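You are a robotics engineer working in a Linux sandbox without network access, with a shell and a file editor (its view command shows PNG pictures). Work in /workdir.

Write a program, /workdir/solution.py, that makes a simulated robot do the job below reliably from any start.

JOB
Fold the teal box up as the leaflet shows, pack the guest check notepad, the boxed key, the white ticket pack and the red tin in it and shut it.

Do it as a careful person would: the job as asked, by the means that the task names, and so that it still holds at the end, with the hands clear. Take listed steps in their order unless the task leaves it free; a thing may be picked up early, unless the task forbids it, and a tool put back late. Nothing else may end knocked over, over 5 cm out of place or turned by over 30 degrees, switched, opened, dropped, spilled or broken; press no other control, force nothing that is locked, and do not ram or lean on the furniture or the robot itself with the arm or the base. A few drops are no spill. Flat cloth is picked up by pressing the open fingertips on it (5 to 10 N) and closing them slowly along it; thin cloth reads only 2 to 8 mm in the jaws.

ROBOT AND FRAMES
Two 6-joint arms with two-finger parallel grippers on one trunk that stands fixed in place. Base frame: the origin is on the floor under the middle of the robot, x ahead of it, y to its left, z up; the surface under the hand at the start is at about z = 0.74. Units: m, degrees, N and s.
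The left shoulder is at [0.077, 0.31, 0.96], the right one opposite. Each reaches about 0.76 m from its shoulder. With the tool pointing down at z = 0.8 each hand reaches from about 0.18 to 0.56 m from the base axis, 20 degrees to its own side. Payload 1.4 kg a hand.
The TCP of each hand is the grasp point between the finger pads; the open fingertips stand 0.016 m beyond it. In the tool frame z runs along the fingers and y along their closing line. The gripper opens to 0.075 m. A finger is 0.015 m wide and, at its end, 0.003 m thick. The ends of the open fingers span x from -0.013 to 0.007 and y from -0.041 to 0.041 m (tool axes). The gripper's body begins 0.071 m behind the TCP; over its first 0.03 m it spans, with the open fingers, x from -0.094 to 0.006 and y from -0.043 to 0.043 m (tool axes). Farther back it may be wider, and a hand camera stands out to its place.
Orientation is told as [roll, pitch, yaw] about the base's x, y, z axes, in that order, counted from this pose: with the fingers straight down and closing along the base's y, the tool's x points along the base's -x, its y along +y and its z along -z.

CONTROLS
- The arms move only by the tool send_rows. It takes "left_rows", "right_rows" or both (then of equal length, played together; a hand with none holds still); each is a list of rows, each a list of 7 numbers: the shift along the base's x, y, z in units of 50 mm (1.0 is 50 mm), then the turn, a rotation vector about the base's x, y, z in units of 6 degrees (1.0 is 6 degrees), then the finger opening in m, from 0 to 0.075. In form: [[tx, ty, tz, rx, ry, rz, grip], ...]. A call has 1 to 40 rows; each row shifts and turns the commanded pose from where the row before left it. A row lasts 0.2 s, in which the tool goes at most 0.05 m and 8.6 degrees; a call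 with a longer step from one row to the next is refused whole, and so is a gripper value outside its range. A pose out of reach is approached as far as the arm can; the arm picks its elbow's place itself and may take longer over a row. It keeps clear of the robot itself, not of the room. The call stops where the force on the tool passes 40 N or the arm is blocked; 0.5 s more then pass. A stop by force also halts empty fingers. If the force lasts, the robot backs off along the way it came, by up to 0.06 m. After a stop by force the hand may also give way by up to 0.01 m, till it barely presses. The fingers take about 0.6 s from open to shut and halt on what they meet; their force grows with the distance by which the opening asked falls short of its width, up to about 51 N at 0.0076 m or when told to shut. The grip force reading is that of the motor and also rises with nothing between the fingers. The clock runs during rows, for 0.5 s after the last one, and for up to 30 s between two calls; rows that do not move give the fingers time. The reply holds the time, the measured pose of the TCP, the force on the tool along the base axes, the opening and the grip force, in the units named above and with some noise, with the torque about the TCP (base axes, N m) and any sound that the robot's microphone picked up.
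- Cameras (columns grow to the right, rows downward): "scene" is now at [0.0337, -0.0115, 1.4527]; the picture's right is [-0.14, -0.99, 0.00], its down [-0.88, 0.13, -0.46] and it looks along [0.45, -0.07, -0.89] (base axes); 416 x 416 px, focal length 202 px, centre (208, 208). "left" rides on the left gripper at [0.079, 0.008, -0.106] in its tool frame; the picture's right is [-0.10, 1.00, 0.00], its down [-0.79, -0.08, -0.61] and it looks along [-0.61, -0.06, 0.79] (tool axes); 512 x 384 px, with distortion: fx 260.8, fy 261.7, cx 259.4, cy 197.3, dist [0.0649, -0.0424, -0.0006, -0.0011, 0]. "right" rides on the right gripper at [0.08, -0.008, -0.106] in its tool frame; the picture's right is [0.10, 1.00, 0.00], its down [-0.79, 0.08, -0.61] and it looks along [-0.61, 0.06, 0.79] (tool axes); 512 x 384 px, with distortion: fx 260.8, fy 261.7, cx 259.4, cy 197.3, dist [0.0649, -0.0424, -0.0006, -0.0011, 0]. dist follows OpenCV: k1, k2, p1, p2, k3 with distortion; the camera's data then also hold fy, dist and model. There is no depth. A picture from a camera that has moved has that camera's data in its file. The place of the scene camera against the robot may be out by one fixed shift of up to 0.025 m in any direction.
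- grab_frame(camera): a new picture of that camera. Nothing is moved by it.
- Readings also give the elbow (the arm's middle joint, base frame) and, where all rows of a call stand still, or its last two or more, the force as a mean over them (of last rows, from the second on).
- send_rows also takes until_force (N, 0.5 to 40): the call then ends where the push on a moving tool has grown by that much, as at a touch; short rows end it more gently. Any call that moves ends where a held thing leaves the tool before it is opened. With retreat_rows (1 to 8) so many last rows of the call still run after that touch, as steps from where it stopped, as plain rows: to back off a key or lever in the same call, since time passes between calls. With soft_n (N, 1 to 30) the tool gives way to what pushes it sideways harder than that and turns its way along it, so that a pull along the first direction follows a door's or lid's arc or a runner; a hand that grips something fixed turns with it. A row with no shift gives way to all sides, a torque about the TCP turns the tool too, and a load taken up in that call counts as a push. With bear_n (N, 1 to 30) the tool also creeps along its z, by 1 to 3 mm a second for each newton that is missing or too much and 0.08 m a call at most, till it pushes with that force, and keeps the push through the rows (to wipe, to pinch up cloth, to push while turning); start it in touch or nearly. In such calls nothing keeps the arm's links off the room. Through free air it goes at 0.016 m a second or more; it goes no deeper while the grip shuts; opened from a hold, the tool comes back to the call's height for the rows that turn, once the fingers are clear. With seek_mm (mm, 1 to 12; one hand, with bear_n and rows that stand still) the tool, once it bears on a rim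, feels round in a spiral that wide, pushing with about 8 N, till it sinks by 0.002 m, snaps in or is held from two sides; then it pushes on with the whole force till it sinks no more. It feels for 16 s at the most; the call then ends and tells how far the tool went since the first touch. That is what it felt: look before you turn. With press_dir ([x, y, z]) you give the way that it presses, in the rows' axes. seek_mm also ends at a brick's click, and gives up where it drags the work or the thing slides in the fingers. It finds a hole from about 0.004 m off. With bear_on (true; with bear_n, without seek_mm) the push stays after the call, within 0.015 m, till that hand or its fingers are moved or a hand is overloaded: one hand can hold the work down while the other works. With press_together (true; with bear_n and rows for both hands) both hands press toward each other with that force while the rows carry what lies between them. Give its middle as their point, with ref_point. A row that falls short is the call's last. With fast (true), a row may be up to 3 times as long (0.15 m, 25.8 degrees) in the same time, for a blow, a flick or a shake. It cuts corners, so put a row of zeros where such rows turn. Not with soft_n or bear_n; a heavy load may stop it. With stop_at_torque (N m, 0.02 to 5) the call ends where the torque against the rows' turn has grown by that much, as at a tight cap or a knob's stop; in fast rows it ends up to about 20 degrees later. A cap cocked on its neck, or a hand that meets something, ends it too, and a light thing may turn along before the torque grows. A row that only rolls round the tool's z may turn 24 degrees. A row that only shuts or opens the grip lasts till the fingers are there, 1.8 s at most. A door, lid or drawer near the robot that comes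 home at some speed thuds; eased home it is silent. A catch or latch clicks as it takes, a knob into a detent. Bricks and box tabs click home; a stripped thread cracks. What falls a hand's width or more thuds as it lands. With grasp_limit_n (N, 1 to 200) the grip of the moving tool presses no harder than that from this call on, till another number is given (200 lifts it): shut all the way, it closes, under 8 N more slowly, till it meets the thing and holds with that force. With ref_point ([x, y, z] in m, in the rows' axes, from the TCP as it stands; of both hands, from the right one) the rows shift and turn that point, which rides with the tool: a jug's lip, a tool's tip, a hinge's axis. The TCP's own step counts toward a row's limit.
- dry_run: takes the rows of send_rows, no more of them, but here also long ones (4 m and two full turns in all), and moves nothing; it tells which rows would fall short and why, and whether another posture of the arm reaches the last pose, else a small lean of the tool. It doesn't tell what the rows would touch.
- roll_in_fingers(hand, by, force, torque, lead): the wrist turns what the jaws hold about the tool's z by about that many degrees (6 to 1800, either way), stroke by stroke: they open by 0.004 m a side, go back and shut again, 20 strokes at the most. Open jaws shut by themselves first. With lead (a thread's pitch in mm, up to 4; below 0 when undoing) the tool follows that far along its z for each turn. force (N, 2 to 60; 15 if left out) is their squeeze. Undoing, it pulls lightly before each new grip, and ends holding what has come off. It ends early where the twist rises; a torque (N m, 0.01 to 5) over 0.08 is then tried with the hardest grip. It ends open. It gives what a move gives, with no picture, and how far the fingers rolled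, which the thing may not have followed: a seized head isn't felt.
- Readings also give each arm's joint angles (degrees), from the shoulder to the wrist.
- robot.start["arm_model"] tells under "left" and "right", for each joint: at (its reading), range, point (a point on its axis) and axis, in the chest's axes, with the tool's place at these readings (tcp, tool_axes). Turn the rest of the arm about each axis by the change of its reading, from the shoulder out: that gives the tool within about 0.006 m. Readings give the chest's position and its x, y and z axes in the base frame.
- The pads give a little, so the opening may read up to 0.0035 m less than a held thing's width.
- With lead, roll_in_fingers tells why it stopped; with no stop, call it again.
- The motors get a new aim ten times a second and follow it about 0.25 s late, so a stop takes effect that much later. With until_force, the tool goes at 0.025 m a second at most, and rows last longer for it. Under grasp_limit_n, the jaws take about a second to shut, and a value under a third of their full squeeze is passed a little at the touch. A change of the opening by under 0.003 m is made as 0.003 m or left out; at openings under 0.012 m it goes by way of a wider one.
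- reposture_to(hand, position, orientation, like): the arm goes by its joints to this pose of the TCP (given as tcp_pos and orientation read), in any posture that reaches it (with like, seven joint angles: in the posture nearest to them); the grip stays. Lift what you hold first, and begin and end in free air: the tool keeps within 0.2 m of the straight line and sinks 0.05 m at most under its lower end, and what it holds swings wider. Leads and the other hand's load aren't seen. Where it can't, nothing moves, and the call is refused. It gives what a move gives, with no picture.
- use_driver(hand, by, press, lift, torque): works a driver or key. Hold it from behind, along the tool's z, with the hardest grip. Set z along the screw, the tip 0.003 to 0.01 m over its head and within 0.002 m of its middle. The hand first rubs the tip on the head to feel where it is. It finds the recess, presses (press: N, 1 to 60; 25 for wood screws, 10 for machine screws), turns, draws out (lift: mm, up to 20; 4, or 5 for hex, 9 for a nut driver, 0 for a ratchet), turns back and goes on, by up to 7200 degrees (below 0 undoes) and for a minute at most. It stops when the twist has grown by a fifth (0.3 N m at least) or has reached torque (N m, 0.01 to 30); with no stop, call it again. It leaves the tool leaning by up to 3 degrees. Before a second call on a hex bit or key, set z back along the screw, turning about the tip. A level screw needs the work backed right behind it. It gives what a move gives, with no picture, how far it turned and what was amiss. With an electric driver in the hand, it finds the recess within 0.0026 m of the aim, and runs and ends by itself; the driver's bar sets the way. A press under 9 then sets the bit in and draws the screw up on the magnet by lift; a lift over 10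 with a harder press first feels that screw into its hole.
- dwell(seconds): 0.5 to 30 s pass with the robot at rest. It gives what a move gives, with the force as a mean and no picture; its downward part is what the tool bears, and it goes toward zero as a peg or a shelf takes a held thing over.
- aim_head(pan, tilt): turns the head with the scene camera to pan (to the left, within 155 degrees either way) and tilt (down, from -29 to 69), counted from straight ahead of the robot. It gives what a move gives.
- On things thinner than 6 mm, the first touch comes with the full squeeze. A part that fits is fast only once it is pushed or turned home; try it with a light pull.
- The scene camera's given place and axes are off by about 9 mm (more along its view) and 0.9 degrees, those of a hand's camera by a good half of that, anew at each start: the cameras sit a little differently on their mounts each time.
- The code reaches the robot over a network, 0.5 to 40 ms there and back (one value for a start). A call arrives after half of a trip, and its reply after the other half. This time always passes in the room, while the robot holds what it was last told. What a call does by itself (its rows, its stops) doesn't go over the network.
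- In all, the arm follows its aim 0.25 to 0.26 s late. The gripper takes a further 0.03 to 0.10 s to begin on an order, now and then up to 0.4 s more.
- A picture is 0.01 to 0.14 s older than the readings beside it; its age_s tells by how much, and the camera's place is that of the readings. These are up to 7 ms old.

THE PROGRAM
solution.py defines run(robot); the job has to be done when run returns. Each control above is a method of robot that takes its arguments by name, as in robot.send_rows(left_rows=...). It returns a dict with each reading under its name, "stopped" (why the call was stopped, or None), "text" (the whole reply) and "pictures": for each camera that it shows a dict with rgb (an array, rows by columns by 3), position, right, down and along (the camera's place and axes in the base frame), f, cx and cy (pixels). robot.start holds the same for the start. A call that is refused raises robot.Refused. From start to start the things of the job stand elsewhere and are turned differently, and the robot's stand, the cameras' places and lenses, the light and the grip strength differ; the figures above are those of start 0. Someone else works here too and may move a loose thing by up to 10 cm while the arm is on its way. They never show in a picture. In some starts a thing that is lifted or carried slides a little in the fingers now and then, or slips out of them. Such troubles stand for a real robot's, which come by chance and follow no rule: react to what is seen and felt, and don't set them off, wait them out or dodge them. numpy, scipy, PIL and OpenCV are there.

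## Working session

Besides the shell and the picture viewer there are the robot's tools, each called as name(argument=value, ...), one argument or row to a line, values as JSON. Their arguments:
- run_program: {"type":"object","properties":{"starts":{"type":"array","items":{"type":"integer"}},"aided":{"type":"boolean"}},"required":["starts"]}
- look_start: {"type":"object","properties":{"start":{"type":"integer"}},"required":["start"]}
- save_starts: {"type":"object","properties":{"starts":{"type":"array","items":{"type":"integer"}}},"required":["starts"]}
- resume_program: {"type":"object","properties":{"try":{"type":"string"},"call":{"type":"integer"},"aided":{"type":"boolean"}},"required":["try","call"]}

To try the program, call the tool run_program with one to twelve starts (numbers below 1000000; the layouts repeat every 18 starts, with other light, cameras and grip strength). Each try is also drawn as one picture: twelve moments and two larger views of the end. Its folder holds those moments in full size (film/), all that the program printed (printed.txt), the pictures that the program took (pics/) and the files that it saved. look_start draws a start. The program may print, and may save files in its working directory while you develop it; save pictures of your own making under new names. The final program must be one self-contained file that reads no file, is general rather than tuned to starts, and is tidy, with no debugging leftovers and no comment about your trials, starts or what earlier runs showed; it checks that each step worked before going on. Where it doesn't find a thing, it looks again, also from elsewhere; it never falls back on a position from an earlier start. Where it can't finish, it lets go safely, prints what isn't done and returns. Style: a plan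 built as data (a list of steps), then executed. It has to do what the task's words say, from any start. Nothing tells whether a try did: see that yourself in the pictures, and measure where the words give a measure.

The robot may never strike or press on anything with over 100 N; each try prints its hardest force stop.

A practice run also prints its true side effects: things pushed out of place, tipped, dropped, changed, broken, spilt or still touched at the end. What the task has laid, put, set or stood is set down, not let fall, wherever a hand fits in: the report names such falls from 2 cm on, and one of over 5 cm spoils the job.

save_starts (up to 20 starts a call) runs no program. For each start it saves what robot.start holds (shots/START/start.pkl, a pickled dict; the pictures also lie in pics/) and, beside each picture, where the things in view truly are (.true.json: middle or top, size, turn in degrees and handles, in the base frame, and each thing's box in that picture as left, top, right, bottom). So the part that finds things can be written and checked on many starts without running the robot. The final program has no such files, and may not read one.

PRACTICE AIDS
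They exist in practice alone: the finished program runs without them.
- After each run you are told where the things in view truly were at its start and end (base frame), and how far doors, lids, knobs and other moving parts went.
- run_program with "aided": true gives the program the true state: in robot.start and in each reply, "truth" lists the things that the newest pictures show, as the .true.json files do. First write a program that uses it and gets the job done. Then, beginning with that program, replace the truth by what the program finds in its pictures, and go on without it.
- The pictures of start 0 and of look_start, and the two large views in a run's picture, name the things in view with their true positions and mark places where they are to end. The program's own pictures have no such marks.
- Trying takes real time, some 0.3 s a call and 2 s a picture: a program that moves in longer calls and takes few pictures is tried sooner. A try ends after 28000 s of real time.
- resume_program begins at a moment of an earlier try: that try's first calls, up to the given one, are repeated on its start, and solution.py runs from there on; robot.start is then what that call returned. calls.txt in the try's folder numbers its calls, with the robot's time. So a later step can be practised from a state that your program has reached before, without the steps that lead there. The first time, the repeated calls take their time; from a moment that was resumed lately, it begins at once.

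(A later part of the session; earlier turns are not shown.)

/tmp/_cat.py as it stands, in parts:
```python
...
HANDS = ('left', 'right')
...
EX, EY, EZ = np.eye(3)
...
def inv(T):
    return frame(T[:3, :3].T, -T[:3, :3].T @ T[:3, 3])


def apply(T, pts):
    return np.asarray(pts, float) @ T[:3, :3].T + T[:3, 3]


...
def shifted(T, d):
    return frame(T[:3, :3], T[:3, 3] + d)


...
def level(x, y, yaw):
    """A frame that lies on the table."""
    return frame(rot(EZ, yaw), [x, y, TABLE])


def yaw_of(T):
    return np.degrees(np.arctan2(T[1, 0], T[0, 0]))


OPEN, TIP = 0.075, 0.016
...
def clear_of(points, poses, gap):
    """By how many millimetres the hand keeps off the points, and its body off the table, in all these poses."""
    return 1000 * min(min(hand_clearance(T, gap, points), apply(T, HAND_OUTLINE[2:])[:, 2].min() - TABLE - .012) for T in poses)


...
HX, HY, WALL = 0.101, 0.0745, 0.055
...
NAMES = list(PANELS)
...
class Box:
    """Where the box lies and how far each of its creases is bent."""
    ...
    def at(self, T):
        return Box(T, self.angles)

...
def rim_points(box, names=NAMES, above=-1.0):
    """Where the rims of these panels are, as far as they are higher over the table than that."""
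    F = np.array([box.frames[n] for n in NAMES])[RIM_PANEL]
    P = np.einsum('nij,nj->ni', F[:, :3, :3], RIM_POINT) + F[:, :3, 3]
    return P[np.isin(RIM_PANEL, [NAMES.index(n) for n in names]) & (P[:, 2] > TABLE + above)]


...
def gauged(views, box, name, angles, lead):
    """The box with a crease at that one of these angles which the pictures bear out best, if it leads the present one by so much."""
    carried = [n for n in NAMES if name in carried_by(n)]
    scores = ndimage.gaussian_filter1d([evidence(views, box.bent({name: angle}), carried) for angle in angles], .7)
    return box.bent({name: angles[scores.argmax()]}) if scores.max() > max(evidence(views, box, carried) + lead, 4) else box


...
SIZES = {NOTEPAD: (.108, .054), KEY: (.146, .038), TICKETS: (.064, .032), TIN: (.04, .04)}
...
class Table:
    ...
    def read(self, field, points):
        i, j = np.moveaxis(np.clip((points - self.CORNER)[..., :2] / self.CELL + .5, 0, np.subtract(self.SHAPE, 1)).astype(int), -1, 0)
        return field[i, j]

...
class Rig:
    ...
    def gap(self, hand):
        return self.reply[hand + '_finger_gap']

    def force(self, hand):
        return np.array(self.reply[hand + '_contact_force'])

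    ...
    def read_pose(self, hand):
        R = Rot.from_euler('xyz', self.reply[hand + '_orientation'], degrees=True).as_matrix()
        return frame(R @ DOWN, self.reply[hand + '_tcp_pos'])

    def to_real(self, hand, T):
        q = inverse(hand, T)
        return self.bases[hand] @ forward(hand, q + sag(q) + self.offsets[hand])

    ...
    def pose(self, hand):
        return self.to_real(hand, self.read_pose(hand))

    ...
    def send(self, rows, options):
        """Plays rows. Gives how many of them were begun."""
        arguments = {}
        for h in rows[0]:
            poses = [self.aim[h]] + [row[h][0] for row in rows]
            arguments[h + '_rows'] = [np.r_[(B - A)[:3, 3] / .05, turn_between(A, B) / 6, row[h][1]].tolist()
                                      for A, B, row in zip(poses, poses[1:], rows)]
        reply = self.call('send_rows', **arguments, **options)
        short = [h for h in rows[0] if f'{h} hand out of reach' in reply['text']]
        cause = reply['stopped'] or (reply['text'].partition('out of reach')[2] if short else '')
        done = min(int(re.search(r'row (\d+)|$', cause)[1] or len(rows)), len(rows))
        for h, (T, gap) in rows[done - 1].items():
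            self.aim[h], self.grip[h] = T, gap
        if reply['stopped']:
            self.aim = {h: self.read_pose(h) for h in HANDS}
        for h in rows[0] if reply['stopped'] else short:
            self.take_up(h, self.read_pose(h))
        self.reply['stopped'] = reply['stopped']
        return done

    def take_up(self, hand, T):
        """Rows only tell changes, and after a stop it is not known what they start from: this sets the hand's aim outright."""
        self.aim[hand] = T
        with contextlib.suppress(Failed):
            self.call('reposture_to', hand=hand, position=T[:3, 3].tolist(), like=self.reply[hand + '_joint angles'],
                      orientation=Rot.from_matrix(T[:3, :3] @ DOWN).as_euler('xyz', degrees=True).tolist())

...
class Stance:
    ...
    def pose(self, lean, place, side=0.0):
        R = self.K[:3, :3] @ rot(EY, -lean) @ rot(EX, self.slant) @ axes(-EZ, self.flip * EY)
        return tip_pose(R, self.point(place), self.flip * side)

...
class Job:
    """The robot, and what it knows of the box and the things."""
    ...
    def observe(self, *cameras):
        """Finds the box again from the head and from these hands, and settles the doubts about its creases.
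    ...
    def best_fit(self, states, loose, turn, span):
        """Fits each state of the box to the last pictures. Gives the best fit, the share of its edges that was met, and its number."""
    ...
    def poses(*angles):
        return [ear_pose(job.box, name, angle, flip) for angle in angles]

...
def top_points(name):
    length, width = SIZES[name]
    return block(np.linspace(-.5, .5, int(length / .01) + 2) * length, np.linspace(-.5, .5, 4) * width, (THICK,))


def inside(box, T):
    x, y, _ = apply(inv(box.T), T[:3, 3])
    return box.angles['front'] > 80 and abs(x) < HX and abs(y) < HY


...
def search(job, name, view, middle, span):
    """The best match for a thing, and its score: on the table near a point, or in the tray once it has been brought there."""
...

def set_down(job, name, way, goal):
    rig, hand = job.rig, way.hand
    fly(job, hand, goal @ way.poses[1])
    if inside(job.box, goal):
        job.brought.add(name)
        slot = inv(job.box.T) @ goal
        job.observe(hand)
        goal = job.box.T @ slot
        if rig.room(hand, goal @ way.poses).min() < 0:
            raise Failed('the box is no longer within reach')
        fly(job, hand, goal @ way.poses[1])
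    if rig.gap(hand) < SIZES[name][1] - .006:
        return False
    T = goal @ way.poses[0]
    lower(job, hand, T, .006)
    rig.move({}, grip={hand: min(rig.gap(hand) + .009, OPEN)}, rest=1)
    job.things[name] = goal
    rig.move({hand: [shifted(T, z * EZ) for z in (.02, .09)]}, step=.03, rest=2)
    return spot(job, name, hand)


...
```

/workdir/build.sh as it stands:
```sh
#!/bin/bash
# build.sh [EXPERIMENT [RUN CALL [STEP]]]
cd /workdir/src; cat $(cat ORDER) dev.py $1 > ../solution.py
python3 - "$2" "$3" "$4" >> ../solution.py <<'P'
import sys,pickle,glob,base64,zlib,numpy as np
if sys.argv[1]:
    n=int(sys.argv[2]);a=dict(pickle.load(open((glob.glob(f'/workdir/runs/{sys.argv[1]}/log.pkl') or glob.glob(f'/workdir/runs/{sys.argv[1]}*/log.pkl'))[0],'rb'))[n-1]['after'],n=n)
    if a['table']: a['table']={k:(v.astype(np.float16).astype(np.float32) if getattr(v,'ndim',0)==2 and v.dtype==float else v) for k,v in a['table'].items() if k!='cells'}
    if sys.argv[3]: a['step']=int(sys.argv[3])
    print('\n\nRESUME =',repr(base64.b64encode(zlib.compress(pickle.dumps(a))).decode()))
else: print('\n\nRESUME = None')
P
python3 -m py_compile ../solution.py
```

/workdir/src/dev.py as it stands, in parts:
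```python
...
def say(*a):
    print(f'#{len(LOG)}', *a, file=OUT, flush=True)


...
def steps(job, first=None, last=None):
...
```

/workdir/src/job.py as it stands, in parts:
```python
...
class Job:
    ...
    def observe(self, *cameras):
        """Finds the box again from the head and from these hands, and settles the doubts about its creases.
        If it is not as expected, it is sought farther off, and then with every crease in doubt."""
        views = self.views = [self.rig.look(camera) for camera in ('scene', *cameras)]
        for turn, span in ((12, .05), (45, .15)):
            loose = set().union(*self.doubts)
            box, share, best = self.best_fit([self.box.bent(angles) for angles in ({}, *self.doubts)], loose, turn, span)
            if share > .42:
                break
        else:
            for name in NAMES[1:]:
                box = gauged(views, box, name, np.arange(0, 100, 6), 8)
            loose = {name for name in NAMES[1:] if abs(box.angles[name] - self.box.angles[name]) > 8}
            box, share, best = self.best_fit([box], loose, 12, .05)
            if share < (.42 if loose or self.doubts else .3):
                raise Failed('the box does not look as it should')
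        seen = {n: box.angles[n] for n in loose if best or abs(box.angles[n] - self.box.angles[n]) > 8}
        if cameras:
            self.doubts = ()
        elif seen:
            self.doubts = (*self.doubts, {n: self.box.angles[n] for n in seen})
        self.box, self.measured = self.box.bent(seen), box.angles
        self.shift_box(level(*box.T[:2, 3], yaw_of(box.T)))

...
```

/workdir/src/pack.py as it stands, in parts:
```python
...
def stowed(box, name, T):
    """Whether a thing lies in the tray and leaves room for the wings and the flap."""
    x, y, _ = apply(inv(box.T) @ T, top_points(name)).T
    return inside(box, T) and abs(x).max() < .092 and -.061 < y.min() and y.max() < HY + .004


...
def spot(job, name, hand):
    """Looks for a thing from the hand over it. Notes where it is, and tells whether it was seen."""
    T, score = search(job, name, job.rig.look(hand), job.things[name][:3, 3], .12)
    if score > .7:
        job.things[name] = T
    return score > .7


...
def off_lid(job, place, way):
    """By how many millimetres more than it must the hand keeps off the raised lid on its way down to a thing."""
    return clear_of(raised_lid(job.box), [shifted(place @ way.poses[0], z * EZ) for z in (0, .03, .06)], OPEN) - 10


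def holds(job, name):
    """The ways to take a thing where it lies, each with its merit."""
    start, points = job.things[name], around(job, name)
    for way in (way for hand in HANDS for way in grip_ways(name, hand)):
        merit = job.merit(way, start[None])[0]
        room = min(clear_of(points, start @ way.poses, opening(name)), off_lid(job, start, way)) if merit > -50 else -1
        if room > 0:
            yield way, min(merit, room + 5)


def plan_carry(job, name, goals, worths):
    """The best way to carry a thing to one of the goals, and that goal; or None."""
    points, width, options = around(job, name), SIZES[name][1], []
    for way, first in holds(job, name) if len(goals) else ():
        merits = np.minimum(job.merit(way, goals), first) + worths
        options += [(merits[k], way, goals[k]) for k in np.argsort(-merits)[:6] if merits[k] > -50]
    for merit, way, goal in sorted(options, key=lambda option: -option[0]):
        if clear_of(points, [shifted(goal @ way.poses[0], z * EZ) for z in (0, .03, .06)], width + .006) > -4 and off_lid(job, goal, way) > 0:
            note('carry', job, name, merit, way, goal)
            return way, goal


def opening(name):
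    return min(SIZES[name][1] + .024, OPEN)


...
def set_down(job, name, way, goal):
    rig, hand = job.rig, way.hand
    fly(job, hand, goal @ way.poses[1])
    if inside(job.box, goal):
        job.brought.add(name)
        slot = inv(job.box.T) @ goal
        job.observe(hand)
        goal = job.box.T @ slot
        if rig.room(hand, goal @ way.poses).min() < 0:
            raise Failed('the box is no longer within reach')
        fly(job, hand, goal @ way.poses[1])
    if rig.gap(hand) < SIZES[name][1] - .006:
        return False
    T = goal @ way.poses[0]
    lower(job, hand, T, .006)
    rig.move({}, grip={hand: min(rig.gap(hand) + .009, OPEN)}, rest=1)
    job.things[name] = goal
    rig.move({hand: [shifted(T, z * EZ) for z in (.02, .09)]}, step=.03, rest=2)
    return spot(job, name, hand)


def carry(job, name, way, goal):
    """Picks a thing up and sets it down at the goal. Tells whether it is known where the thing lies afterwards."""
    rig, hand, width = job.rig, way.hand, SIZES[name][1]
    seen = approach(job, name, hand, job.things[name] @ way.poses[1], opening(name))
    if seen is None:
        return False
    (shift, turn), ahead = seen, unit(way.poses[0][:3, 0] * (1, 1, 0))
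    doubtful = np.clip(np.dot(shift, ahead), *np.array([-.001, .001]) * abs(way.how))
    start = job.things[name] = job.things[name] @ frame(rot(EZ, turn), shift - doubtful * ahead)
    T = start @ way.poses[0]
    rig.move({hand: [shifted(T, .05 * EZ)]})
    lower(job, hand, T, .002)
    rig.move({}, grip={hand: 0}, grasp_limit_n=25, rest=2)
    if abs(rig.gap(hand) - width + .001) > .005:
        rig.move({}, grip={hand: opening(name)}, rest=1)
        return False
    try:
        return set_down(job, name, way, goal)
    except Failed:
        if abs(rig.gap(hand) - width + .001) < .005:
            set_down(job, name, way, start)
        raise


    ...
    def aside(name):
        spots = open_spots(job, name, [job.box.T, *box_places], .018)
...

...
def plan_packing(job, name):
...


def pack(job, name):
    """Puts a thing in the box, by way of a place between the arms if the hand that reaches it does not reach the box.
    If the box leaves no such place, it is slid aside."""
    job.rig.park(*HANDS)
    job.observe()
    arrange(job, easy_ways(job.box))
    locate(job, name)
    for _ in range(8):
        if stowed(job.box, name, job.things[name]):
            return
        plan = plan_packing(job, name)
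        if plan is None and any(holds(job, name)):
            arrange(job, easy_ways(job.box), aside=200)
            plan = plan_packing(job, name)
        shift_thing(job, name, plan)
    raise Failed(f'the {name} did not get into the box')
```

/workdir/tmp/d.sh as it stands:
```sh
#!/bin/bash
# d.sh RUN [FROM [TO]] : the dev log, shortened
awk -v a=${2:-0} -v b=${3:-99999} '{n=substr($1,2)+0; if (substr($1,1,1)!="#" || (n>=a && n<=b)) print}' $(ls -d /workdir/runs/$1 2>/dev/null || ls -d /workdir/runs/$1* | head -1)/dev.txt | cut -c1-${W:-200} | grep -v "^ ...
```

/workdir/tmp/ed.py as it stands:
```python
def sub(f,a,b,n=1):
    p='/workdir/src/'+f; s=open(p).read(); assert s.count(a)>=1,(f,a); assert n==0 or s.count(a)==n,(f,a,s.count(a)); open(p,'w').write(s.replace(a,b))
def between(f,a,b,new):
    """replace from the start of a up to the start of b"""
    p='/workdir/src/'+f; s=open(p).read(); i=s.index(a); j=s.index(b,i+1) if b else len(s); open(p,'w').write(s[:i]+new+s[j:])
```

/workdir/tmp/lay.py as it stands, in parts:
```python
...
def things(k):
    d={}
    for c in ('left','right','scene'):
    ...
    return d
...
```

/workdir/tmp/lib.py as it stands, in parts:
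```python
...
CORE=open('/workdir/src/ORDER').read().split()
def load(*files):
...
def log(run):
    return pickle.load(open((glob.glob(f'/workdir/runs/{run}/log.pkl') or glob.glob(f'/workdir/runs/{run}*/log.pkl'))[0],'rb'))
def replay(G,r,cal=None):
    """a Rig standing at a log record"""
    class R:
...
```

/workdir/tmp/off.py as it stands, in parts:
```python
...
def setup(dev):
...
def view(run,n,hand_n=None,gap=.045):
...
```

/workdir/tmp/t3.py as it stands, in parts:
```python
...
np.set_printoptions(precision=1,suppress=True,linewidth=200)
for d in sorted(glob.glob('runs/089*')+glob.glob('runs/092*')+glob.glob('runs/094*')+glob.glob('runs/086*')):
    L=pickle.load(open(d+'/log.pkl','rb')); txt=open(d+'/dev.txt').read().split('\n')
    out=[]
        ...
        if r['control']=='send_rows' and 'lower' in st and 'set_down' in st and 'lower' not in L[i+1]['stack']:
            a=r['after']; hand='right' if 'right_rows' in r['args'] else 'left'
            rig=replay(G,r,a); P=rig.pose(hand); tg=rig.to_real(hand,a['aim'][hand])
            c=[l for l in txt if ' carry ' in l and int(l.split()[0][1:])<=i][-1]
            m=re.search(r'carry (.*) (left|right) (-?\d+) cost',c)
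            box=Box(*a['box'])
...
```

```bash
cd /workdir && sed -n 1,96p src/fit.py; sed -n 40,80p src/box.py; grep -n "rim_points" src/*.py | cut -c1-190
```

```text
def _rim():
    """Points along the outlines of the panels: panel, place, outward normal, and whether it is a crease."""
    rows = []
    for k, (name, (_, _, _, outline)) in enumerate(PANELS.items()):
        for a, b in zip(outline, np.roll(outline, -1, 0)):
            count = int(np.linalg.norm(b - a) / .005)
            normal = unit([b[1] - a[1], a[0] - b[0]])
            normal *= np.sign(np.dot(a - outline.mean(0), normal))
            for p in a + np.outer((np.arange(count) + .5) / max(count, 1), b - a):
                beyond = [n for n in NAMES if depth_inside(PANELS[n][3], p + normal * .0005) > 0]
                if not beyond or beyond[0] == PANELS[name][0]:
                    rows.append((k, [*p, 0], [*normal, 0], bool(beyond)))
    return [np.array(column) for column in zip(*rows)]


RIM_PANEL, RIM_POINT, RIM_NORMAL, RIM_CREASE = _rim()
RIM_MOVED = np.array([[n in carried_by(name) for n in NAMES[1:]] for name in NAMES])[RIM_PANEL]


def rim_points(box, names=NAMES, above=-1.0):
    """Where the rims of these panels are, as far as they are higher over the table than that."""
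    F = np.array([box.frames[n] for n in NAMES])[RIM_PANEL]
    P = np.einsum('nij,nj->ni', F[:, :3, :3], RIM_POINT) + F[:, :3, 3]
    return P[np.isin(RIM_PANEL, [NAMES.index(n) for n in names]) & (P[:, 2] > TABLE + above)]


def rim_in_view(view, box):
    """The rim points that the picture should show: number, place, pixel, outward direction in the picture."""
    F = np.array([box.frames[n] for n in NAMES])[RIM_PANEL]
    eye, up = view.T[:3, 3], F[:, :3, 2]
    face = np.sign(((eye - F[:, :3, 3]) * up).sum(1))[:, None]
    P = np.einsum('nij,nj->ni', F[:, :3, :3], RIM_POINT) + F[:, :3, 3] + up * (1 + face) * CARD / 2
    N = np.einsum('nij,nj->ni', F[:, :3, :3], RIM_NORMAL)
    uv = view.project(P)
    level = np.array([0] + [abs(box.angles[n]) < 12 for n in NAMES[1:]], bool)[RIM_PANEL]
    k = np.flatnonzero((sample(view.free, uv[None])[0] > 0) & (~RIM_CREASE | (level & (face[:, 0] > 0))))
    k = k[~box.hides(eye, P[k])]
    P, N, up, face, uv = P[k], N[k], up[k], face[k], uv[k]
    along = view.project(P + .001 * np.cross(N, up)) - uv
    out = np.column_stack([-along[:, 1], along[:, 0]]) / (np.linalg.norm(along, axis=1)[:, None] + 1e-9)
    cut_shows = ((eye - P) * N).sum(1)[:, None] > 0
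    out *= np.sign(((view.project(P + .001 * (N - .5 * cut_shows * face * up)) - uv) * out).sum(1))[:, None]
    return k, P, uv, out


def profiles(image, uv, out, steps):
    """The picture along short lines across an edge, averaged a little along it."""
    S = uv[:, None] + out[:, None] * steps[:, None]
    along = np.column_stack([-out[:, 1], out[:, 0]])[:, None]
    return np.mean([sample(image, S + k * along).astype(np.float32) for k in (-1.2, 0, 1.2)], 0)


def peaks(response, steps, reach):
    """For each line the offset of its best peak near the middle, and the peak's height."""
    inner = response[:, 1:-1]
    is_peak = (inner >= response[:, :-2]) & (inner >= response[:, 2:]) & (abs(steps[1:-1]) <= reach)
    j = (np.minimum(inner, 4) * is_peak * np.exp(-(steps[1:-1] / reach) ** 2)).argmax(1) + 1
    n = np.arange(len(j))
    a, b, c = response[n, j - 1], response[n, j], response[n, j + 1]
    return steps[j] + .5 * np.clip(.5 * (a - c) / (a - 2 * b + c - 1e-9), -.5, .5), b * is_peak[n, j - 1]


def rim_offsets(view, k, uv, out, reach):
    """By how many pixels the picture's edges lie outside the model's, and which were found."""
    steps = np.arange(-reach - 4, reach + 4.1, .5)
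    teal, light, free = (profiles(image, uv, out, steps) for image in (view.teal, view.light, view.free))
    cut = -ndimage.gaussian_filter1d(teal, 2, order=1) / .012 * (ndimage.maximum_filter1d(teal, 11) > .22)
    crease = ndimage.gaussian_filter1d(light, 2.5, order=2) / .0012 * (ndimage.minimum_filter1d(teal, 13) > .15)
    response = np.where(RIM_CREASE[k, None], crease * (reach <= 5), cut) * (ndimage.minimum_filter1d(free, 7) > .9)
    offset, height = peaks(response, steps, reach)
    return offset, height > 1


def evidence(views, box, names=NAMES):
    """How well the pictures bear out the cut edges of these panels: an edge that is met counts for it, one that is not against."""
    total = 0.0
    for view in views:
        k, _, uv, out = rim_in_view(view, box)
        meant = np.isin(RIM_PANEL[k], [NAMES.index(n) for n in names]) & ~RIM_CREASE[k]
        if meant.any():
            offset, found = rim_offsets(view, k[meant], uv[meant], out[meant], 2.5)
            total += np.sum(found * np.exp(-(offset / 2.5) ** 2) - .3)
    return total


def overlap(views, box):
    """How well the box's silhouette lies on teal in the pictures, in square centimetres for it less those against."""
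    total = 0.0
    for view in views:
        votes = np.clip((view.teal - .2) * 10, -1, 1) * view.free * view.covered([box.corners(n) for n in NAMES], 0)
        total += votes.sum() * (100 * np.linalg.norm((view.T - box.T)[:3, 3]) / view.f[0]) ** 2
    return total


    """The creases between a panel and the floor."""
    return [] if name == 'floor' else [name] + carried_by(PANELS[name][0])


def depth_inside(outline, xy):
    """How far points lie inside a convex outline; below zero outside it."""
    along = np.roll(outline, -1, 0) - outline
    inward = np.column_stack([-along[:, 1], along[:, 0]]) / np.linalg.norm(along, axis=1)[:, None]
    inward *= np.sign(np.dot(outline.mean(0) - outline[0], inward[0]))
    return (xy @ inward.T - (outline * inward).sum(1)).min(-1)


class Box:
    """Where the box lies and how far each of its creases is bent."""

    def __init__(self, T, angles=None):
        self.T = T
        self.angles = dict.fromkeys(NAMES[1:], 0.0) if angles is None else dict(angles)
        self.frames = {'floor': T}
        for name, (parent, point, axis, _) in list(PANELS.items())[1:]:
            self.frames[name] = self.frames[parent] @ about(axis, point, self.angles[name])

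    def bent(self, angles):
        return Box(self.T, {**self.angles, **angles})

    def at(self, T):
        return Box(T, self.angles)

    def corners(self, name):
        outline = PANELS[name][3]
        return apply(self.frames[name], np.column_stack([outline, np.full(len(outline), CARD / 2)]))

    def hides(self, eye, pts, slack=0.004):
        """Which points have card between them and the eye."""
        hidden = np.zeros(len(pts), bool)
        far = np.linalg.norm(pts - eye, axis=1)
        for name, F in self.frames.items():
            e, P = apply(inv(F), eye), apply(inv(F), pts)
            s = (CARD / 2 - e[2]) / (P[:, 2] - e[2] + 1e-12)
            hidden |= (s > 0) & ((1 - s) * far > slack) & (depth_inside(PANELS[name][3], e[:2] + s[:, None] * (P - e)[:, :2]) > 0)
        return hidden
src/e_slip.py:14:        rims = rim_points(job.box)
src/e_tmp.py:16:        rims = rim_points(job.box)
src/fit.py:22:def rim_points(box, names=NAMES, above=-1.0):
src/fold.py:30:    others = rim_points(box, [n for n in NAMES if name not in carried_by(n)], .012)
src/fold.py:442:    lid = rim_points(box, ('lid', 'flap', 'wing-', 'wing+'))
src/job.py:155:        return apply_all(places @ inv(self.box.T), rim_points(self.box)[::3])
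src/job.py:188:    return rim_points(box, ('lid', 'flap', 'wing-', 'wing+'), .06)
src/job.py:236:                        clear_of(rim_points(job.box, above=.008), [T], .03), [point], 12))
src/pack.py:98:    return np.vstack([rim_points(job.box, above=.008)] + [apply(T, top_points(n)) for n, T in job.things.items() if n != name])
src/pack.py:144:    rims = rim_points(job.box)
src/pack.py:304:    tall = rim_points(job.box, above=.03)
```

```bash
cd /workdir && cat > tmp/t4.py <<'E'
import sys,re; sys.path.insert(0,'tmp')
from lib import *
import numpy as np
G=load(*CORE); globals().update(G)
np.set_printoptions(precision=1,suppress=True,linewidth=200)
rows=[]
for d in sorted(glob.glob('runs/089*')+glob.glob('runs/092*')+glob.glob('runs/094*')+glob.glob('runs/086*')):
    L=pickle.load(open(d+'/log.pkl','rb')); txt=open(d+'/dev.txt').read().split('\n')
    for i,r in enumerate(L):
        st=r['stack']
        if r['control']=='send_rows' and 'lower' in st and 'set_down' in st and 'lower' not in L[i+1]['stack']:
            a=r['after']; hand='right' if 'right_rows' in r['args'] else 'left'
            rig=replay(G,r,a); P=rig.pose(hand); tg=shifted(rig.to_real(hand,a['aim'][hand]),.006*EZ)
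            c=[l for l in txt if ' carry ' in l and int(l.split()[0][1:])<=i][-1]
            m=re.search(r'carry (.*) (left|right) (-?\d+) cost',c)
            box=Box(*a['box'])
            if not inside(box,P): continue
            w=SIZES[m[1]][1]+.006
            rim=rim_points(box,above=.008); th=[apply(T,top_points(n)) for n,T in a['things'].items() if n!=m[1]]
            rows.append((1000*(P[2,3]-tg[2,3]),d[5:8],d[-4:],m[1],m[3],clear_of(rim,[tg],w),clear_of(np.vstack(th),[tg],w),clear_of(rim,[P],w),(inv(box.T)@tg)[:3,0],np.array(r[hand+'_contact_force'])))
for x in sorted(rows,key=lambda x:-x[0])[:16]+[None]+sorted(rows,key=lambda x:x[5])[:14]:
    print(x and f'dz {x[0]:5.1f} {x[1]} {x[2]} {x[3]:20s} {x[4]:>4s} rim {x[5]:5.1f} things {x[6]:5.1f} rim at rest {x[7]:5.1f} toolx {x[8]} F {x[9]}')
E
python3 tmp/t4.py
```

```text
dz  18.0 094 1053 red tin               -30 rim   2.1 things   0.3 rim at rest  15.8 toolx [0.  0.9 0.5] F [-0.3  0.5  8.8]
dz  16.4 094 1046 red tin               -30 rim   2.1 things   0.9 rim at rest  14.7 toolx [-0.   0.9  0.5] F [-1.3  0.8  9.3]
dz   5.3 086 1006 red tin                 0 rim  24.8 things   2.0 rim at rest  26.2 toolx [-0.9  0.5  0. ] F [-0.6 -0.3  3.6]
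dz   4.6 089 1025 white ticket pack       0 rim  13.7 things   2.0 rim at rest  14.1 toolx [-1. -0.  0.] F [0.2 1.  3.9]
dz   4.2 092 1031 white ticket pack       0 rim  13.7 things   2.0 rim at rest  13.9 toolx [-1. -0.  0.] F [-0.9  0.5  4.6]
dz   4.2 092 1029 white ticket pack       0 rim  13.7 things   2.0 rim at rest  12.6 toolx [-1. -0.  0.] F [0.3 0.  4.6]
dz   4.0 086 1017 guest check notepad    30 rim  -1.5 things  30.0 rim at rest   5.6 toolx [-0.9  0.  -0.5] F [-1.3  0.   2.4]
dz   3.7 092 1035 guest check notepad    30 rim  12.3 things  30.0 rim at rest  16.8 toolx [-0.9  0.  -0.5] F [-2.  -1.1  6.2]
dz   3.5 086 1010 red tin               -20 rim   7.1 things   3.0 rim at rest   8.5 toolx [0.5 0.8 0.3] F [-2.7  0.4  5.9]
dz   3.5 092 1028 red tin               -20 rim   7.1 things   2.1 rim at rest   8.7 toolx [0.5 0.8 0.3] F [-1.1  1.2  6.3]
dz   3.1 092 1028 white ticket pack       0 rim  13.7 things   2.0 rim at rest  14.5 toolx [-1. -0.  0.] F [-0.5  0.7  4.7]
dz   2.9 089 1005 boxed key              10 rim   3.0 things   5.4 rim at rest   3.4 toolx [-1.   0.  -0.2] F [-2.7  0.   3.3]
dz   2.8 092 1038 white ticket pack     -20 rim   3.5 things   2.8 rim at rest   5.0 toolx [-0.9 -0.   0.3] F [ 0.  -0.6  3.2]
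dz   1.8 086 1006 white ticket pack       0 rim  13.7 things   2.0 rim at rest  13.3 toolx [-1. -0.  0.] F [1. 0. 3.]
dz   1.7 089 1024 white ticket pack       0 rim  13.7 things   2.0 rim at rest  12.7 toolx [-1. -0.  0.] F [ 0.5 -0.3  4.3]
dz   1.7 086 1013 boxed key             -10 rim  -1.3 things   1.6 rim at rest  -0.7 toolx [-1.  -0.   0.2] F [1.  0.3 2.1]
None
dz  -1.0 094 1053 guest check notepad    30 rim  -1.5 things  30.0 rim at rest   0.4 toolx [-0.9  0.  -0.5] F [ 0.   0.9 -0.4]
dz   4.0 086 1017 guest check notepad    30 rim  -1.5 things  30.0 rim at rest   5.6 toolx [-0.9  0.  -0.5] F [-1.3  0.   2.4]
dz   0.4 089 1018 guest check notepad    30 rim  -1.5 things  30.0 rim at rest   0.2 toolx [-0.9  0.  -0.5] F [-1.3 -0.8  2.5]
dz  -1.3 086 1014 guest check notepad    30 rim  -1.5 things  30.0 rim at rest   1.2 toolx [-0.9  0.  -0.5] F [-0.5 -1.2  2.3]
dz  -1.4 089 1025 guest check notepad    30 rim  -1.5 things  30.0 rim at rest  -2.0 toolx [-0.9  0.  -0.5] F [-0.4 -0.2  2.2]
dz  -1.1 092 1036 guest check notepad    30 rim  -1.5 things  30.0 rim at rest  -3.7 toolx [-0.9  0.  -0.5] F [-0.2 -0.7  1.5]
dz  -0.1 086 1006 guest check notepad    30 rim  -1.5 things  30.0 rim at rest   2.0 toolx [-0.9  0.  -0.5] F [-0.9  0.8  2. ]
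dz  -1.0 092 1032 guest check notepad    30 rim  -1.5 things  30.0 rim at rest   1.8 toolx [-0.9  0.  -0.5] F [1.1 0.6 3.9]
dz  -0.2 086 1014 boxed key             -10 rim  -1.3 things   5.2 rim at rest  -0.9 toolx [-1.  -0.   0.2] F [-1.6  0.5  3.5]
dz   1.7 086 1013 boxed key             -10 rim  -1.3 things   1.6 rim at rest  -0.7 toolx [-1.  -0.   0.2] F [1.  0.3 2.1]
dz  -1.2 092 1029 boxed key              30 rim  -0.4 things   2.2 rim at rest  -1.7 toolx [-0.9  0.  -0.5] F [-1.   0.3  4.7]
dz  -1.1 089 1026 boxed key              30 rim  -0.4 things   3.4 rim at rest  -2.0 toolx [-0.9  0.  -0.5] F [-1.5  0.4  4.4]
dz  -1.0 089 1019 boxed key              30 rim  -0.4 things   3.4 rim at rest   0.4 toolx [-0.9  0.  -0.5] F [-1.6  1.4  4. ]
dz  -1.4 092 1037 boxed key              30 rim  -0.4 things   4.4 rim at rest  -1.2 toolx [-0.9  0.  -0.5] F [-1.3  0.6  1.6]
```

```bash
cd /workdir && cp -r src old/src15 && cat > tmp/e1.py <<'E'
import sys; sys.path.insert(0,'tmp')
from ed import sub
sub('pack.py',"start @ way.poses, opening(name))","start @ way.poses, opening(job, name))",1)
sub('pack.py',"""        if clear_of(points, [shifted(goal @ way.poses[0], z * EZ) for z in (0, .03, .06)], width + .006) > -4 and off_lid(job, goal, way) > 0:
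""","""        room = clear_of(points, [shifted(goal @ way.poses[0], z * EZ) for z in (0, .03, .06)], width + .006)
        if room > (6 if way.how < -20 else -4) and off_lid(job, goal, way) > 0:
""",1)
sub('pack.py',"""def opening(name):
    return min(SIZES[name][1] + .024, OPEN)
""","""def opening(job, name):
    \"\"\"How wide the fingers open round a thing: in the box there is little room beside it.\"\"\"
    return min(SIZES[name][1] + (.01 if inside(job.box, job.things[name]) else .024), OPEN)
""",1)
sub('pack.py',"way.poses[1], opening(name))","way.poses[1], opening(job, name))",1)
sub('pack.py',"grip={hand: opening(name)}","grip={hand: opening(job, name)}",1)
sub('pack.py',"""    return spot(job, name, hand)


def carry""","""    return spot(job, name, hand) and (stowed(job.box, name, job.things[name]) or not inside(job.box, goal))


def carry""",1)
sub('pack.py',"""    If the box leaves no such place, it is slid aside.\"\"\"
""","""    If the box leaves no such place, it is slid aside. A thing that lies awry in the box is set right if the fingers fit beside it.\"\"\"
""",1)
sub('pack.py',"""    for _ in range(8):
        if stowed(job.box, name, job.things[name]):
            return
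        plan = plan_packing(job, name)
""","""    for tries_left in range(8, 0, -1):
        if stowed(job.box, name, job.things[name]):
            return
        plan = plan_packing(job, name)
        if inside(job.box, job.things[name]) and (plan is None or tries_left == 1):
            return
""",1)
E
python3 tmp/e1.py; cat tmp/slip.sh; cat src/e_slip.py; sed -n 120,174p src/dev.py; sed -n 119,166p src/fit.py
```

```text
#!/bin/bash
# slip.sh RUN CALL "dict"
cd /workdir; (echo; echo "SLIPS = $3"; cat src/e_slip.py) > src/e_tmp.py; ./build.sh e_tmp.py $1 $2


import os
_fly = fly
DROPS = dict(SLIPS)


def fly(job, hand, T, **options):
    rig = job.rig
    caller = sys._getframe(1)
    name = caller.f_locals.get('name')
    if caller.f_code.co_name == 'set_down' and inside(job.box, T) and name in DROPS:
        y = DROPS.pop(name)
        rims = rim_points(job.box)
        track = np.array(rig.route(hand, T, TABLE + .07))[:, :2, 3]
        near = np.linalg.norm(rims[:, None, :2] - track, axis=2).min(1) < .13
        way = rig.route(hand, T, rims[near, 2].max(initial=TABLE + .025) + .05)
        way = [blend(a, b, s) for a, b in zip(way, way[1:]) for s in (.25, .5, .75, 1)]
        k = next((k for k, P in enumerate(way) if apply(inv(job.box.T), P[:3, 3])[1] < y), len(way) - 1)
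        rig.move({hand: way[:k + 1][::-4][::-1]}, step=.048, turn=8.4, rest=1)
        say('INJECT', name, apply(inv(job.box.T), rig.pose(hand)[:3, 3]))
        rig.move({}, grip={hand: OPEN}, rest=2)
        rig.move({}, grip={hand: 0}, rest=3)
        rig.look('scene')
    _fly(job, hand, T, **options)
        say(' nudge', a[0], where(job.box.T))
    elif kind == 'failed':
        say('FAILED', a[0] if isinstance(a[0], Failed) else traceback.format_exc())
        print(len(LOG), end=' ')
    else:
        say(' ', kind, *a)


def trace(job, s, tag, look=False):
    rig = job.rig
    g = rig.gap('right')
    tips = np.r_[s.tip(rig, -g / 2), s.tip(rig, g / 2)] * 1000
    F = s.K[:3, :3].T @ rig.force('right')
    text = f"   {s.name} {tag} {tips.round().astype(int)} lean {s.lean(rig):.1f} gap {g * 1000:.1f} {rig.reply['right_grip_force']} F {F.round().astype(int)} {rig.torque('right') @ s.K[:3, 1]:.2f} "
    if look and LOOKING and TRUE:
        rig.call('grab_frame', camera='right')
        t = true_box()
        text += ' '.join(f'{n}:{a:.0f}' for n, a in t.angles.items() if abs(a - job.box.angles[n]) > 4) + ' ' + where(t.T if STATE['shift'] is None else STATE['shift'] @ t.T)
    if tag != 'prying':
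        say(text)


def steps(job, first=None, last=None):
    for k in range(STATE['step'] if first is None else first, len(PLAN) if last is None else last + 1):
        what, step, arguments = PLAN[k]
        STATE['step'] = k
        say(f'STEP {k} {what}', f"t={job.rig.reply['clock']:.0f}")
        carry_out(job, step, arguments)
    print('done', len(LOG))


def main(job):
    steps(job)


def run(robot):
    global JOB
    job = JOB = Job(robot)
    if RESUME:
        import zlib
        r = pickle.loads(zlib.decompress(base64.b64decode(RESUME)))
        restore(job, r)
        LOG.extend({'control': 'none', 'text': ''} for _ in range(r['n']))
    try:
        main(job)
    except Failed as e:
        print('STOPPED in step', STATE['step'], e)
        say('STOPPED', e)
    except Exception:
        print(traceback.format_exc(limit=-3))
        say(traceback.format_exc())
    finally:
        snapshot()
        say('END', f"t={job.rig.reply['clock']:.0f}", job.rig.reply.get('stops so far'))
        pickle.dump(LOG, open('log.pkl', 'wb'))

def fit_box(views, start, pose_sigma, angle_sigma, reaches):
    """Draws the model onto the edges in the pictures. Gives it, the share of its rim that was met, and the information."""
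    sigma = np.r_[pose_sigma[:3], np.radians(pose_sigma[3:]), np.radians([angle_sigma.get(n, .01) for n in NAMES[1:]])]
    x, box, share, info = np.zeros(len(sigma)), start, 0.0, np.zeros((len(sigma),) * 2)
    for reach in reaches:
        slopes, offsets, expected = [], [], 0
        for view in views:
            k, P, uv, out = rim_in_view(view, box)
            if len(k) > 3:
                offset, found = rim_offsets(view, k, uv, out, reach)
                slopes.append(rim_slopes(view, box, k, P, uv, out)[found])
                offsets.append(offset[found])
                expected += np.sum(~RIM_CREASE[k] | found)
        if not slopes:
            return start, 0.0, 0 * info
        J, r, step = np.vstack(slopes), np.concatenate(offsets), 0 * x
        for scale in np.maximum(reach * np.array([.5, .3, .2, .15]), .5):
            weight = 1 / (scale ** 2 + (r - J @ step) ** 2) ** 2 * scale ** 2 / 4
            info = J.T @ (J * weight[:, None])
            step = np.linalg.solve(info + np.diag(sigma ** -2), J.T @ (weight * r) - x / sigma ** 2)
        x += step
        box = Box(start.T @ twist(x), {n: start.angles[n] + d for n, d in zip(NAMES[1:], np.degrees(x[6:]))})
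        share = np.sum(abs(r - J @ step) < 1.2) / max(expected, 40)
    return box, share, info


def place_by_outline(view, box, turns, span, cell=0.004):
    """Lays the box's outline over the teal patch in the picture, as both fall on the table."""
    n, m = int((span + .42) / cell), int(.42 / cell)
    middle, eye = np.array([*box.T[:2, 3], TABLE + CARD]), view.T[:3, 3]
    steps = np.arange(-n, n + 1) * cell
    uv = view.project(grid(frame(None, middle), steps, steps))
    votes = np.clip((sample(view.teal, uv) - .2) * 10, -1, 1) * sample(view.free, uv)
    best = (-np.inf, box)
    for turn in turns:
        turned = box.at(about(EZ, middle, turn) @ box.T)
        shape = np.zeros((2 * m + 1,) * 2, np.uint8)
        for name in NAMES:
            P = turned.corners(name) - eye
            P = eye + P * (middle[2] - eye[2]) / np.minimum(P[:, 2:], -.02) - middle
            cv2.fillConvexPoly(shape, np.round((P[:, 1::-1] / cell + m) * 8).astype(np.int32), 1, shift=3)
        match = cv2.matchTemplate(votes.astype(np.float32), shape.astype(np.float32), cv2.TM_CCORR)
        i, j = np.unravel_index(match.argmax(), match.shape)
        score = match[i, j] * cell ** 2
        if score > best[0]:
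            best = (score, box.at(shifted(turned.T, np.array([i + m - n, j + m - n, 0]) * cell)))
    return best[1], best[0]
```

```bash
cd /workdir && cat > tmp/t2.py <<'E'
import sys; sys.path.insert(0,'tmp')
import off
from off import *
A=setup('094_start1046'); run='093_start1046'
L=off.L
a=[r['after'] for r in L if r.get('after',{}).get('step')==14][3]
box=Box(*a['box']).at(level(.493,-.416,22))
class R:
    start=L[-1]
job=Job(R()); job.box=box
def nt(kind,job,*a):
    cams,fits,best=a; b=fits[best][0]; print('   ',[round(s,2) for _,s in fits],best,b.T[:3,3],round(yaw_of(b.T)),{k:round(x) for k,x in b.angles.items() if abs(x-box.angles[k])>2})
Job.observe.__globals__['note']=nt
for n in (730,731,732):
    v=view(run,n); job.views=[v]; print(n)
    b,s,_=job.best_fit([box],set(),45,.15)
    for it in range(3):
        for name in NAMES[1:]:
            b=gauged([v],b,name,np.arange(0,100,6),8)
        print('  gauged',{k:round(x) for k,x in b.angles.items() if abs(x-box.angles[k])>2})
        loose={name for name in NAMES[1:] if abs(b.angles[name]-box.angles[name])>8}
        b,s,_=job.best_fit([b],loose,12,.05)
    print(' all loose'); job.best_fit([box],set(NAMES[1:]),45,.15)
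    print(' back loose'); job.best_fit([box],{'back','lid'},45,.15)
E
python3 tmp/t2.py
```

```text
730
    [np.float64(0.37)] 0 [ 0.485 -0.411  0.74 ] 25 {'side+': 91}
  gauged {'lid': 78, 'side+': 91}
    [np.float64(0.4)] 0 [ 0.49  -0.413  0.74 ] 28 {'lid': 75, 'side+': 91}
  gauged {'lid': 75, 'side+': 91}
    [np.float64(0.4)] 0 [ 0.491 -0.413  0.74 ] 28 {'lid': 75, 'side+': 92}
  gauged {'lid': 75, 'side+': 92}
    [np.float64(0.4)] 0 [ 0.491 -0.413  0.74 ] 28 {'inner': 94, 'lid': 75, 'wing-': 90, 'side+': 92}
 all loose
    [np.float64(0.5)] 0 [ 0.486 -0.405  0.74 ] 25 {'back': 19, 'lid': -5, 'side-': 87, 'side+': 95, 'wing+': 97, 'front ear+': 85, 'back ear+': 86}
 back loose
    [np.float64(0.47)] 0 [ 0.486 -0.408  0.74 ] 24 {'back': 17, 'lid': -5, 'side+': 93}
731
    [np.float64(0.37)] 0 [ 0.485 -0.41   0.74 ] 25 {}
  gauged {'lid': 78}
    [np.float64(0.41)] 0 [ 0.494 -0.411  0.74 ] 28 {'lid': 75, 'side+': 91}
  gauged {'lid': 75, 'side+': 91}
    [np.float64(0.4)] 0 [ 0.495 -0.411  0.74 ] 28 {'inner': 94, 'lid': 76, 'wing-': 90, 'side+': 92}
  gauged {'inner': 94, 'lid': 76, 'wing-': 90, 'side+': 92}
    [np.float64(0.42)] 0 [ 0.493 -0.412  0.74 ] 27 {'top': 90, 'inner': 95, 'lid': 76, 'wing-': 89, 'side+': 92}
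 all loose
    [np.float64(0.52)] 0 [ 0.486 -0.407  0.74 ] 24 {'inner': 94, 'back': 18, 'lid': -4, 'side+': 94, 'wing+': 98, 'front ear+': 87, 'back ear+': 86}
 back loose
    [np.float64(0.46)] 0 [ 0.486 -0.408  0.74 ] 24 {'back': 18, 'lid': -6, 'side+': 93}
732
    [np.float64(0.37)] 0 [ 0.484 -0.41   0.74 ] 25 {}
  gauged {'lid': 78}
    [np.float64(0.39)] 0 [ 0.494 -0.411  0.74 ] 29 {'lid': 75}
  gauged {'lid': 75}
    [np.float64(0.39)] 0 [ 0.495 -0.41   0.74 ] 28 {'lid': 75, 'wing-': 90, 'side+': 91}
  gauged {'lid': 75, 'wing-': 90, 'side+': 91}
    [np.float64(0.4)] 0 [ 0.495 -0.411  0.74 ] 28 {'top': 90, 'inner': 94, 'lid': 75, 'wing-': 89, 'side+': 92}
 all loose
    [np.float64(0.52)] 0 [ 0.486 -0.408  0.74 ] 24 {'top': 91, 'inner': 95, 'back': 18, 'lid': -4, 'side+': 94, 'wing+': 98, 'back ear+': 86}
 back loose
    [np.float64(0.48)] 0 [ 0.486 -0.408  0.74 ] 23 {'back': 17, 'lid': -7, 'side+': 92}
```

```bash
cd /workdir && cat > tmp/e1.py <<'E'
import sys; sys.path.insert(0,'tmp')
from ed import sub
sub('job.py',"""        If it is not as expected, it is sought farther off, and then with every crease in doubt.\"\"\"
""","""        If it is not as expected, it is sought farther off, then with its lid a little higher or lower, then with every crease in doubt.\"\"\"
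""",1)
sub('job.py',"""        for turn, span in ((12, .05), (45, .15)):
            loose = set().union(*self.doubts)
""","""        for turn, span, limp in ((12, .05, ()), (45, .15, ()), (45, .15, ('back', 'lid'))):
            loose = set(limp).union(*self.doubts)
""",1)
E
python3 tmp/e1.py
cat > tmp/t2.py <<'E'
import sys; sys.path.insert(0,'tmp')
import off
from off import *
A=setup('094_start1046'); run='093_start1046'
L=off.L
a=[r['after'] for r in L if r.get('after',{}).get('step')==14][3]
box=Box(*a['box']).at(level(.493,-.416,22))
class R:
    start=L[-1]
job=Job(R()); job.box=box
def nt(kind,job,*a):
    cams,fits,best=a; print('   ',[round(s,2) for _,s in fits],best,fits[best][0].T[:3,3],round(yaw_of(fits[best][0].T)))
Job.observe.__globals__['note']=nt
for n in (730,731,732):
    v=view(run,n); job.rig.look=lambda c:v
    try: job.observe(); ok=''
    except Failed as e: ok=str(e)
    print(n,ok,job.box.T[:3,3],{k:round(x) for k,x in job.box.angles.items() if abs(x-box.angles[k])>1},job.doubts)
E
python3 tmp/t2.py; sed -n 605,640p runs/093_start1046/calls.txt | tr '\n' ';';  W=150 tmp/d.sh 094_start1046 | grep -A12 "STEP 14"; python3 - <<'E'
import glob
p=sorted(glob.glob('/workdir/runs/093_start1046/pics/*.png'))[3:]
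g=[l.split()[0] for l in open('/workdir/runs/093_start1046/calls.txt') if 'grab_frame' in l]
print(len(p),len(g)); print([(a[-13:-4],b) for a,b in zip(p,g)][-32:])
E
```

```text
    [np.float64(0.37)] 0 [ 0.485 -0.411  0.74 ] 25
    [np.float64(0.37)] 0 [ 0.485 -0.411  0.74 ] 25
    [np.float64(0.47)] 0 [ 0.486 -0.408  0.74 ] 24
730  [ 0.486 -0.408  0.74 ] {'back': 17} ({'back': 27.25},)
    [np.float64(0.46), np.float64(0.45)] 0 [ 0.487 -0.409  0.74 ] 24
731  [ 0.487 -0.409  0.74 ] {'back': 17} ({'back': 27.25},)
    [np.float64(0.49), np.float64(0.48)] 0 [ 0.487 -0.409  0.739] 23
732  [ 0.487 -0.409  0.74 ] {'back': 17} ({'back': 27.25},)
605 1027.0 s grab_frame;606 1027.8 s send_rows;607 1028.8 s send_rows;608 1030.3 s send_rows;609 1032.8 s send_rows;610 1038.2 s send_rows;611 1038.2 s grab_frame;612 1038.2 s grab_frame;613 1039.8 s send_rows;614 1040.7 s send_rows;615 1042.4 s send_rows;616 1043.6 s send_rows;617 1045.3 s send_rows;618 1045.3 s grab_frame;619 1048.5 s send_rows;620 1048.5 s grab_frame;621 1048.8 s grab_frame;622 1054.8 s send_rows;623 1054.8 s grab_frame;624 1055.7 s send_rows;625 1056.6 s send_rows;626 1058.1 s send_rows;627 1060.4 s send_rows;628 1066.3 s send_rows;629 1066.3 s grab_frame;630 1066.4 s grab_frame;631 1068.0 s send_rows;632 1068.9 s send_rows;633 1070.7 s send_rows;634 1071.8 s send_rows;635 1073.5 s send_rows;636 1073.5 s grab_frame;637 1077.2 s send_rows;638 1077.2 s grab_frame;639 1078.7 s send_rows;640 1079.6 s send_rows;#591 STEP 14 pack the boxed key t=997
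#593   see (0.422,-0.327,25) shares [0.59]  
#594   spot boxed key scene (0.339,0.138,90) 1.57 
#594  carry boxed key right 20 cost 4.0 room 99 merit 8.0 (0.339,0.138,90) -> (0.432,-0.350,25)
#596   spot boxed key right (0.331,0.133,90) 1.27 
#603   see right (0.420,-0.325,24) shares [0.53]  
#609   spot boxed key right (0.555,-0.214,34) 0.37 (0.423,-0.349,24) 1.26 
#609 STEP 15 pack the white ticket pack t=1026
#611   see (0.421,-0.327,25) shares [0.58]  
#612   spot white ticket pack scene (0.576,0.023,48) 1.68 
#612  choose the white ticket pack left  cost -6.4 room 28 merit 18.4
#614   spot white ticket pack left (0.571,0.020,48) 1.12 
#623   spot white ticket pack scene (0.445,0.065,48) 1.69 
164 164
[('645_scene', '611'), ('646_right', '612'), ('652_right', '618'), ('654_scene', '620'), ('655_scene', '621'), ('657_right', '623'), ('663_scene', '629'), ('664_right', '630'), ('670_right', '636'), ('672_right', '638'), ('680_scene', '646'), ('682_scene', '648'), ('684_scene', '650'), ('/686_left', '652'), ('/688_left', '654'), ('691_right', '657'), ('693_right', '659'), ('696_scene', '662'), ('698_right', '664'), ('705_scene', '671'), ('706_scene', '672'), ('707_scene', '673'), ('708_scene', '674'), ('709_scene', '675'), ('711_right', '677'), ('718_scene', '684'), ('719_scene', '685'), ('721_right', '687'), ('729_scene', '695'), ('730_scene', '696'), ('731_scene', '697'), ('732_scene', '698')]
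```

```bash
cd /workdir && cat > src/e_tmp.py <<'E'


def stowed(box, name, T):
    x, y, _ = apply(inv(box.T) @ T, top_points(name)).T
    say('  stowed?', name, x.min().round(3), x.max().round(3), y.min().round(3), y.max().round(3))
    return inside(box, T) and abs(x).max() < .084 and -.061 < y.min() and y.max() < HY + .004


def main(job):
    rig = job.rig
    for h in HANDS:
        rig.grip[h] = rig.gap(h)
        rig.take_up(h, rig.read_pose(h))
    steps(job, 14)
E
./build.sh e_tmp.py 094_start1046 609 14
```

```text
(no output)
```

resume_program(
  try="093_start1046",
  call=636,
)

```text
start 1046: the program ran to its end; ended at 1332 s after 102 calls; force stops 0; side effects: none; picture: runs/095_start1046/film.png
truly, at the start (base frame, m): teal box middle [0.429, -0.271, 0.741], turned 21.0 degrees; guest check notepad middle [0.491, 0.124, 0.748], turned 7.0 degrees; teal box inside top [0.428, -0.27, 0.742], turned 21.0 degrees; boxed key middle [0.373, 0.098, 0.749], turned 131.0 degrees; white ticket pack middle [0.574, 0.023, 0.748], turned 139.0 degrees; red tin middle [0.671, 0.031, 0.748], turned -118.0 degrees; teal box left lid wing middle [0.246, -0.121, 0.741], turned to -0.0 degrees (shut 90.0, open 0.0); teal box left back ear middle [0.273, -0.221, 0.741], turned to 0.0 degrees (shut 90.0, open 0.0); teal box lid middle [0.358, -0.083, 0.741], turned to -0.0 degrees (shut 90.0, open 0.0); teal box back wall middle [0.393, -0.175, 0.741], turned to -0.0 degrees (shut 90.0, open 0.0); teal box lid flap middle [0.325, 0.006, 0.741], turned to -0.0 degrees (shut 90.0, open 0.0); teal box left side middle [0.308, -0.316, 0.741], turned to -0.0 degrees (shut 90.0, open 0.0); teal box right lid wing middle [0.468, -0.038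, 0.741], turned to 0.0 degrees (shut 90.0, open 0.0); teal box right back ear middle [0.513, -0.131, 0.741], turned to 0.0 degrees (shut 90.0, open 0.0); teal box left front ear middle [0.344, -0.411, 0.741], turned to -0.0 degrees (shut 90.0, open 0.0); teal box right side middle [0.549, -0.226, 0.741], turned to 0.0 degrees (shut 90.0, open 0.0)
truly, at the end (base frame, m): red tin middle [0.416, -0.304, 0.766], turned 112.0 degrees; teal box left lid wing middle [0.338, -0.369, 0.775], turned to 95.1 degrees (shut 90.0, open 0.0); teal box left side middle [0.333, -0.373, 0.769], turned to 89.3 degrees (shut 90.0, open 0.0); teal box wall top middle [0.455, -0.399, 0.796], turned to 88.1 degrees (shut 90.0, open 0.0); teal box lid middle [0.424, -0.328, 0.796], turned to 92.2 degrees (shut 90.0, open 0.0); teal box inner wall middle [0.454, -0.397, 0.769], turned to 91.1 degrees (shut 90.0, open 0.0); teal box front wall middle [0.456, -0.401, 0.769], turned to 89.5 degrees (shut 90.0, open 0.0); teal box back wall middle [0.396, -0.263, 0.769], turned to 87.8 degrees (shut 90.0, open 0.0); short divider middle [0.366, -0.675, 0.755], turned -90.0 degrees; short divider middle [0.4, -0.675, 0.755], turned -90.0 degrees; divider rest middle [0.4, -0.675, 0.746], turned -90.0 degrees; long divider middle [0.434, -0.675, 0.755], turned -90.0 degrees; teal box right side middle [0.519, -0.292, 0.769], turned to 89.3 degrees (shut 90.0, open 0.0)
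truly, parts that move: teal box left lid wing turns from 90 (shut) to 0 (open) degrees: -0 at the start, -0 to 160 on the way, 95.1 at the end; teal box left back ear turns from 90 (shut) to 0 (open) degrees: 0 at the start, -19.4 to 152.5 on the way, 88.7 at the end; teal box lid turns from 90 (shut) to 0 (open) degrees: -0 at the start, -1.5 to 92.2 on the way, 92.2 at the end; teal box back wall turns from 90 (shut) to 0 (open) degrees: -0 at the start, -0.9 to 90.4 on the way, 87.8 at the end; teal box lid flap turns from 90 (shut) to 0 (open) degrees: -0 at the start, -0.1 to 111.7 on the way, 87.7 at the end; teal box left side turns from 90 (shut) to 0 (open) degrees: -0 at the start, -0 to 146.1 on the way, 89.3 at the end; teal box right lid wing turns from 90 (shut) to 0 (open) degrees: 0 at the start, 0 to 160.7 on the way, 96.2 at the end; teal box right back ear turns from 90 (shut) to 0 (open) degrees: 0 at the start, -11.8 to 146.8 on the way, 86 at the end
done 711
```

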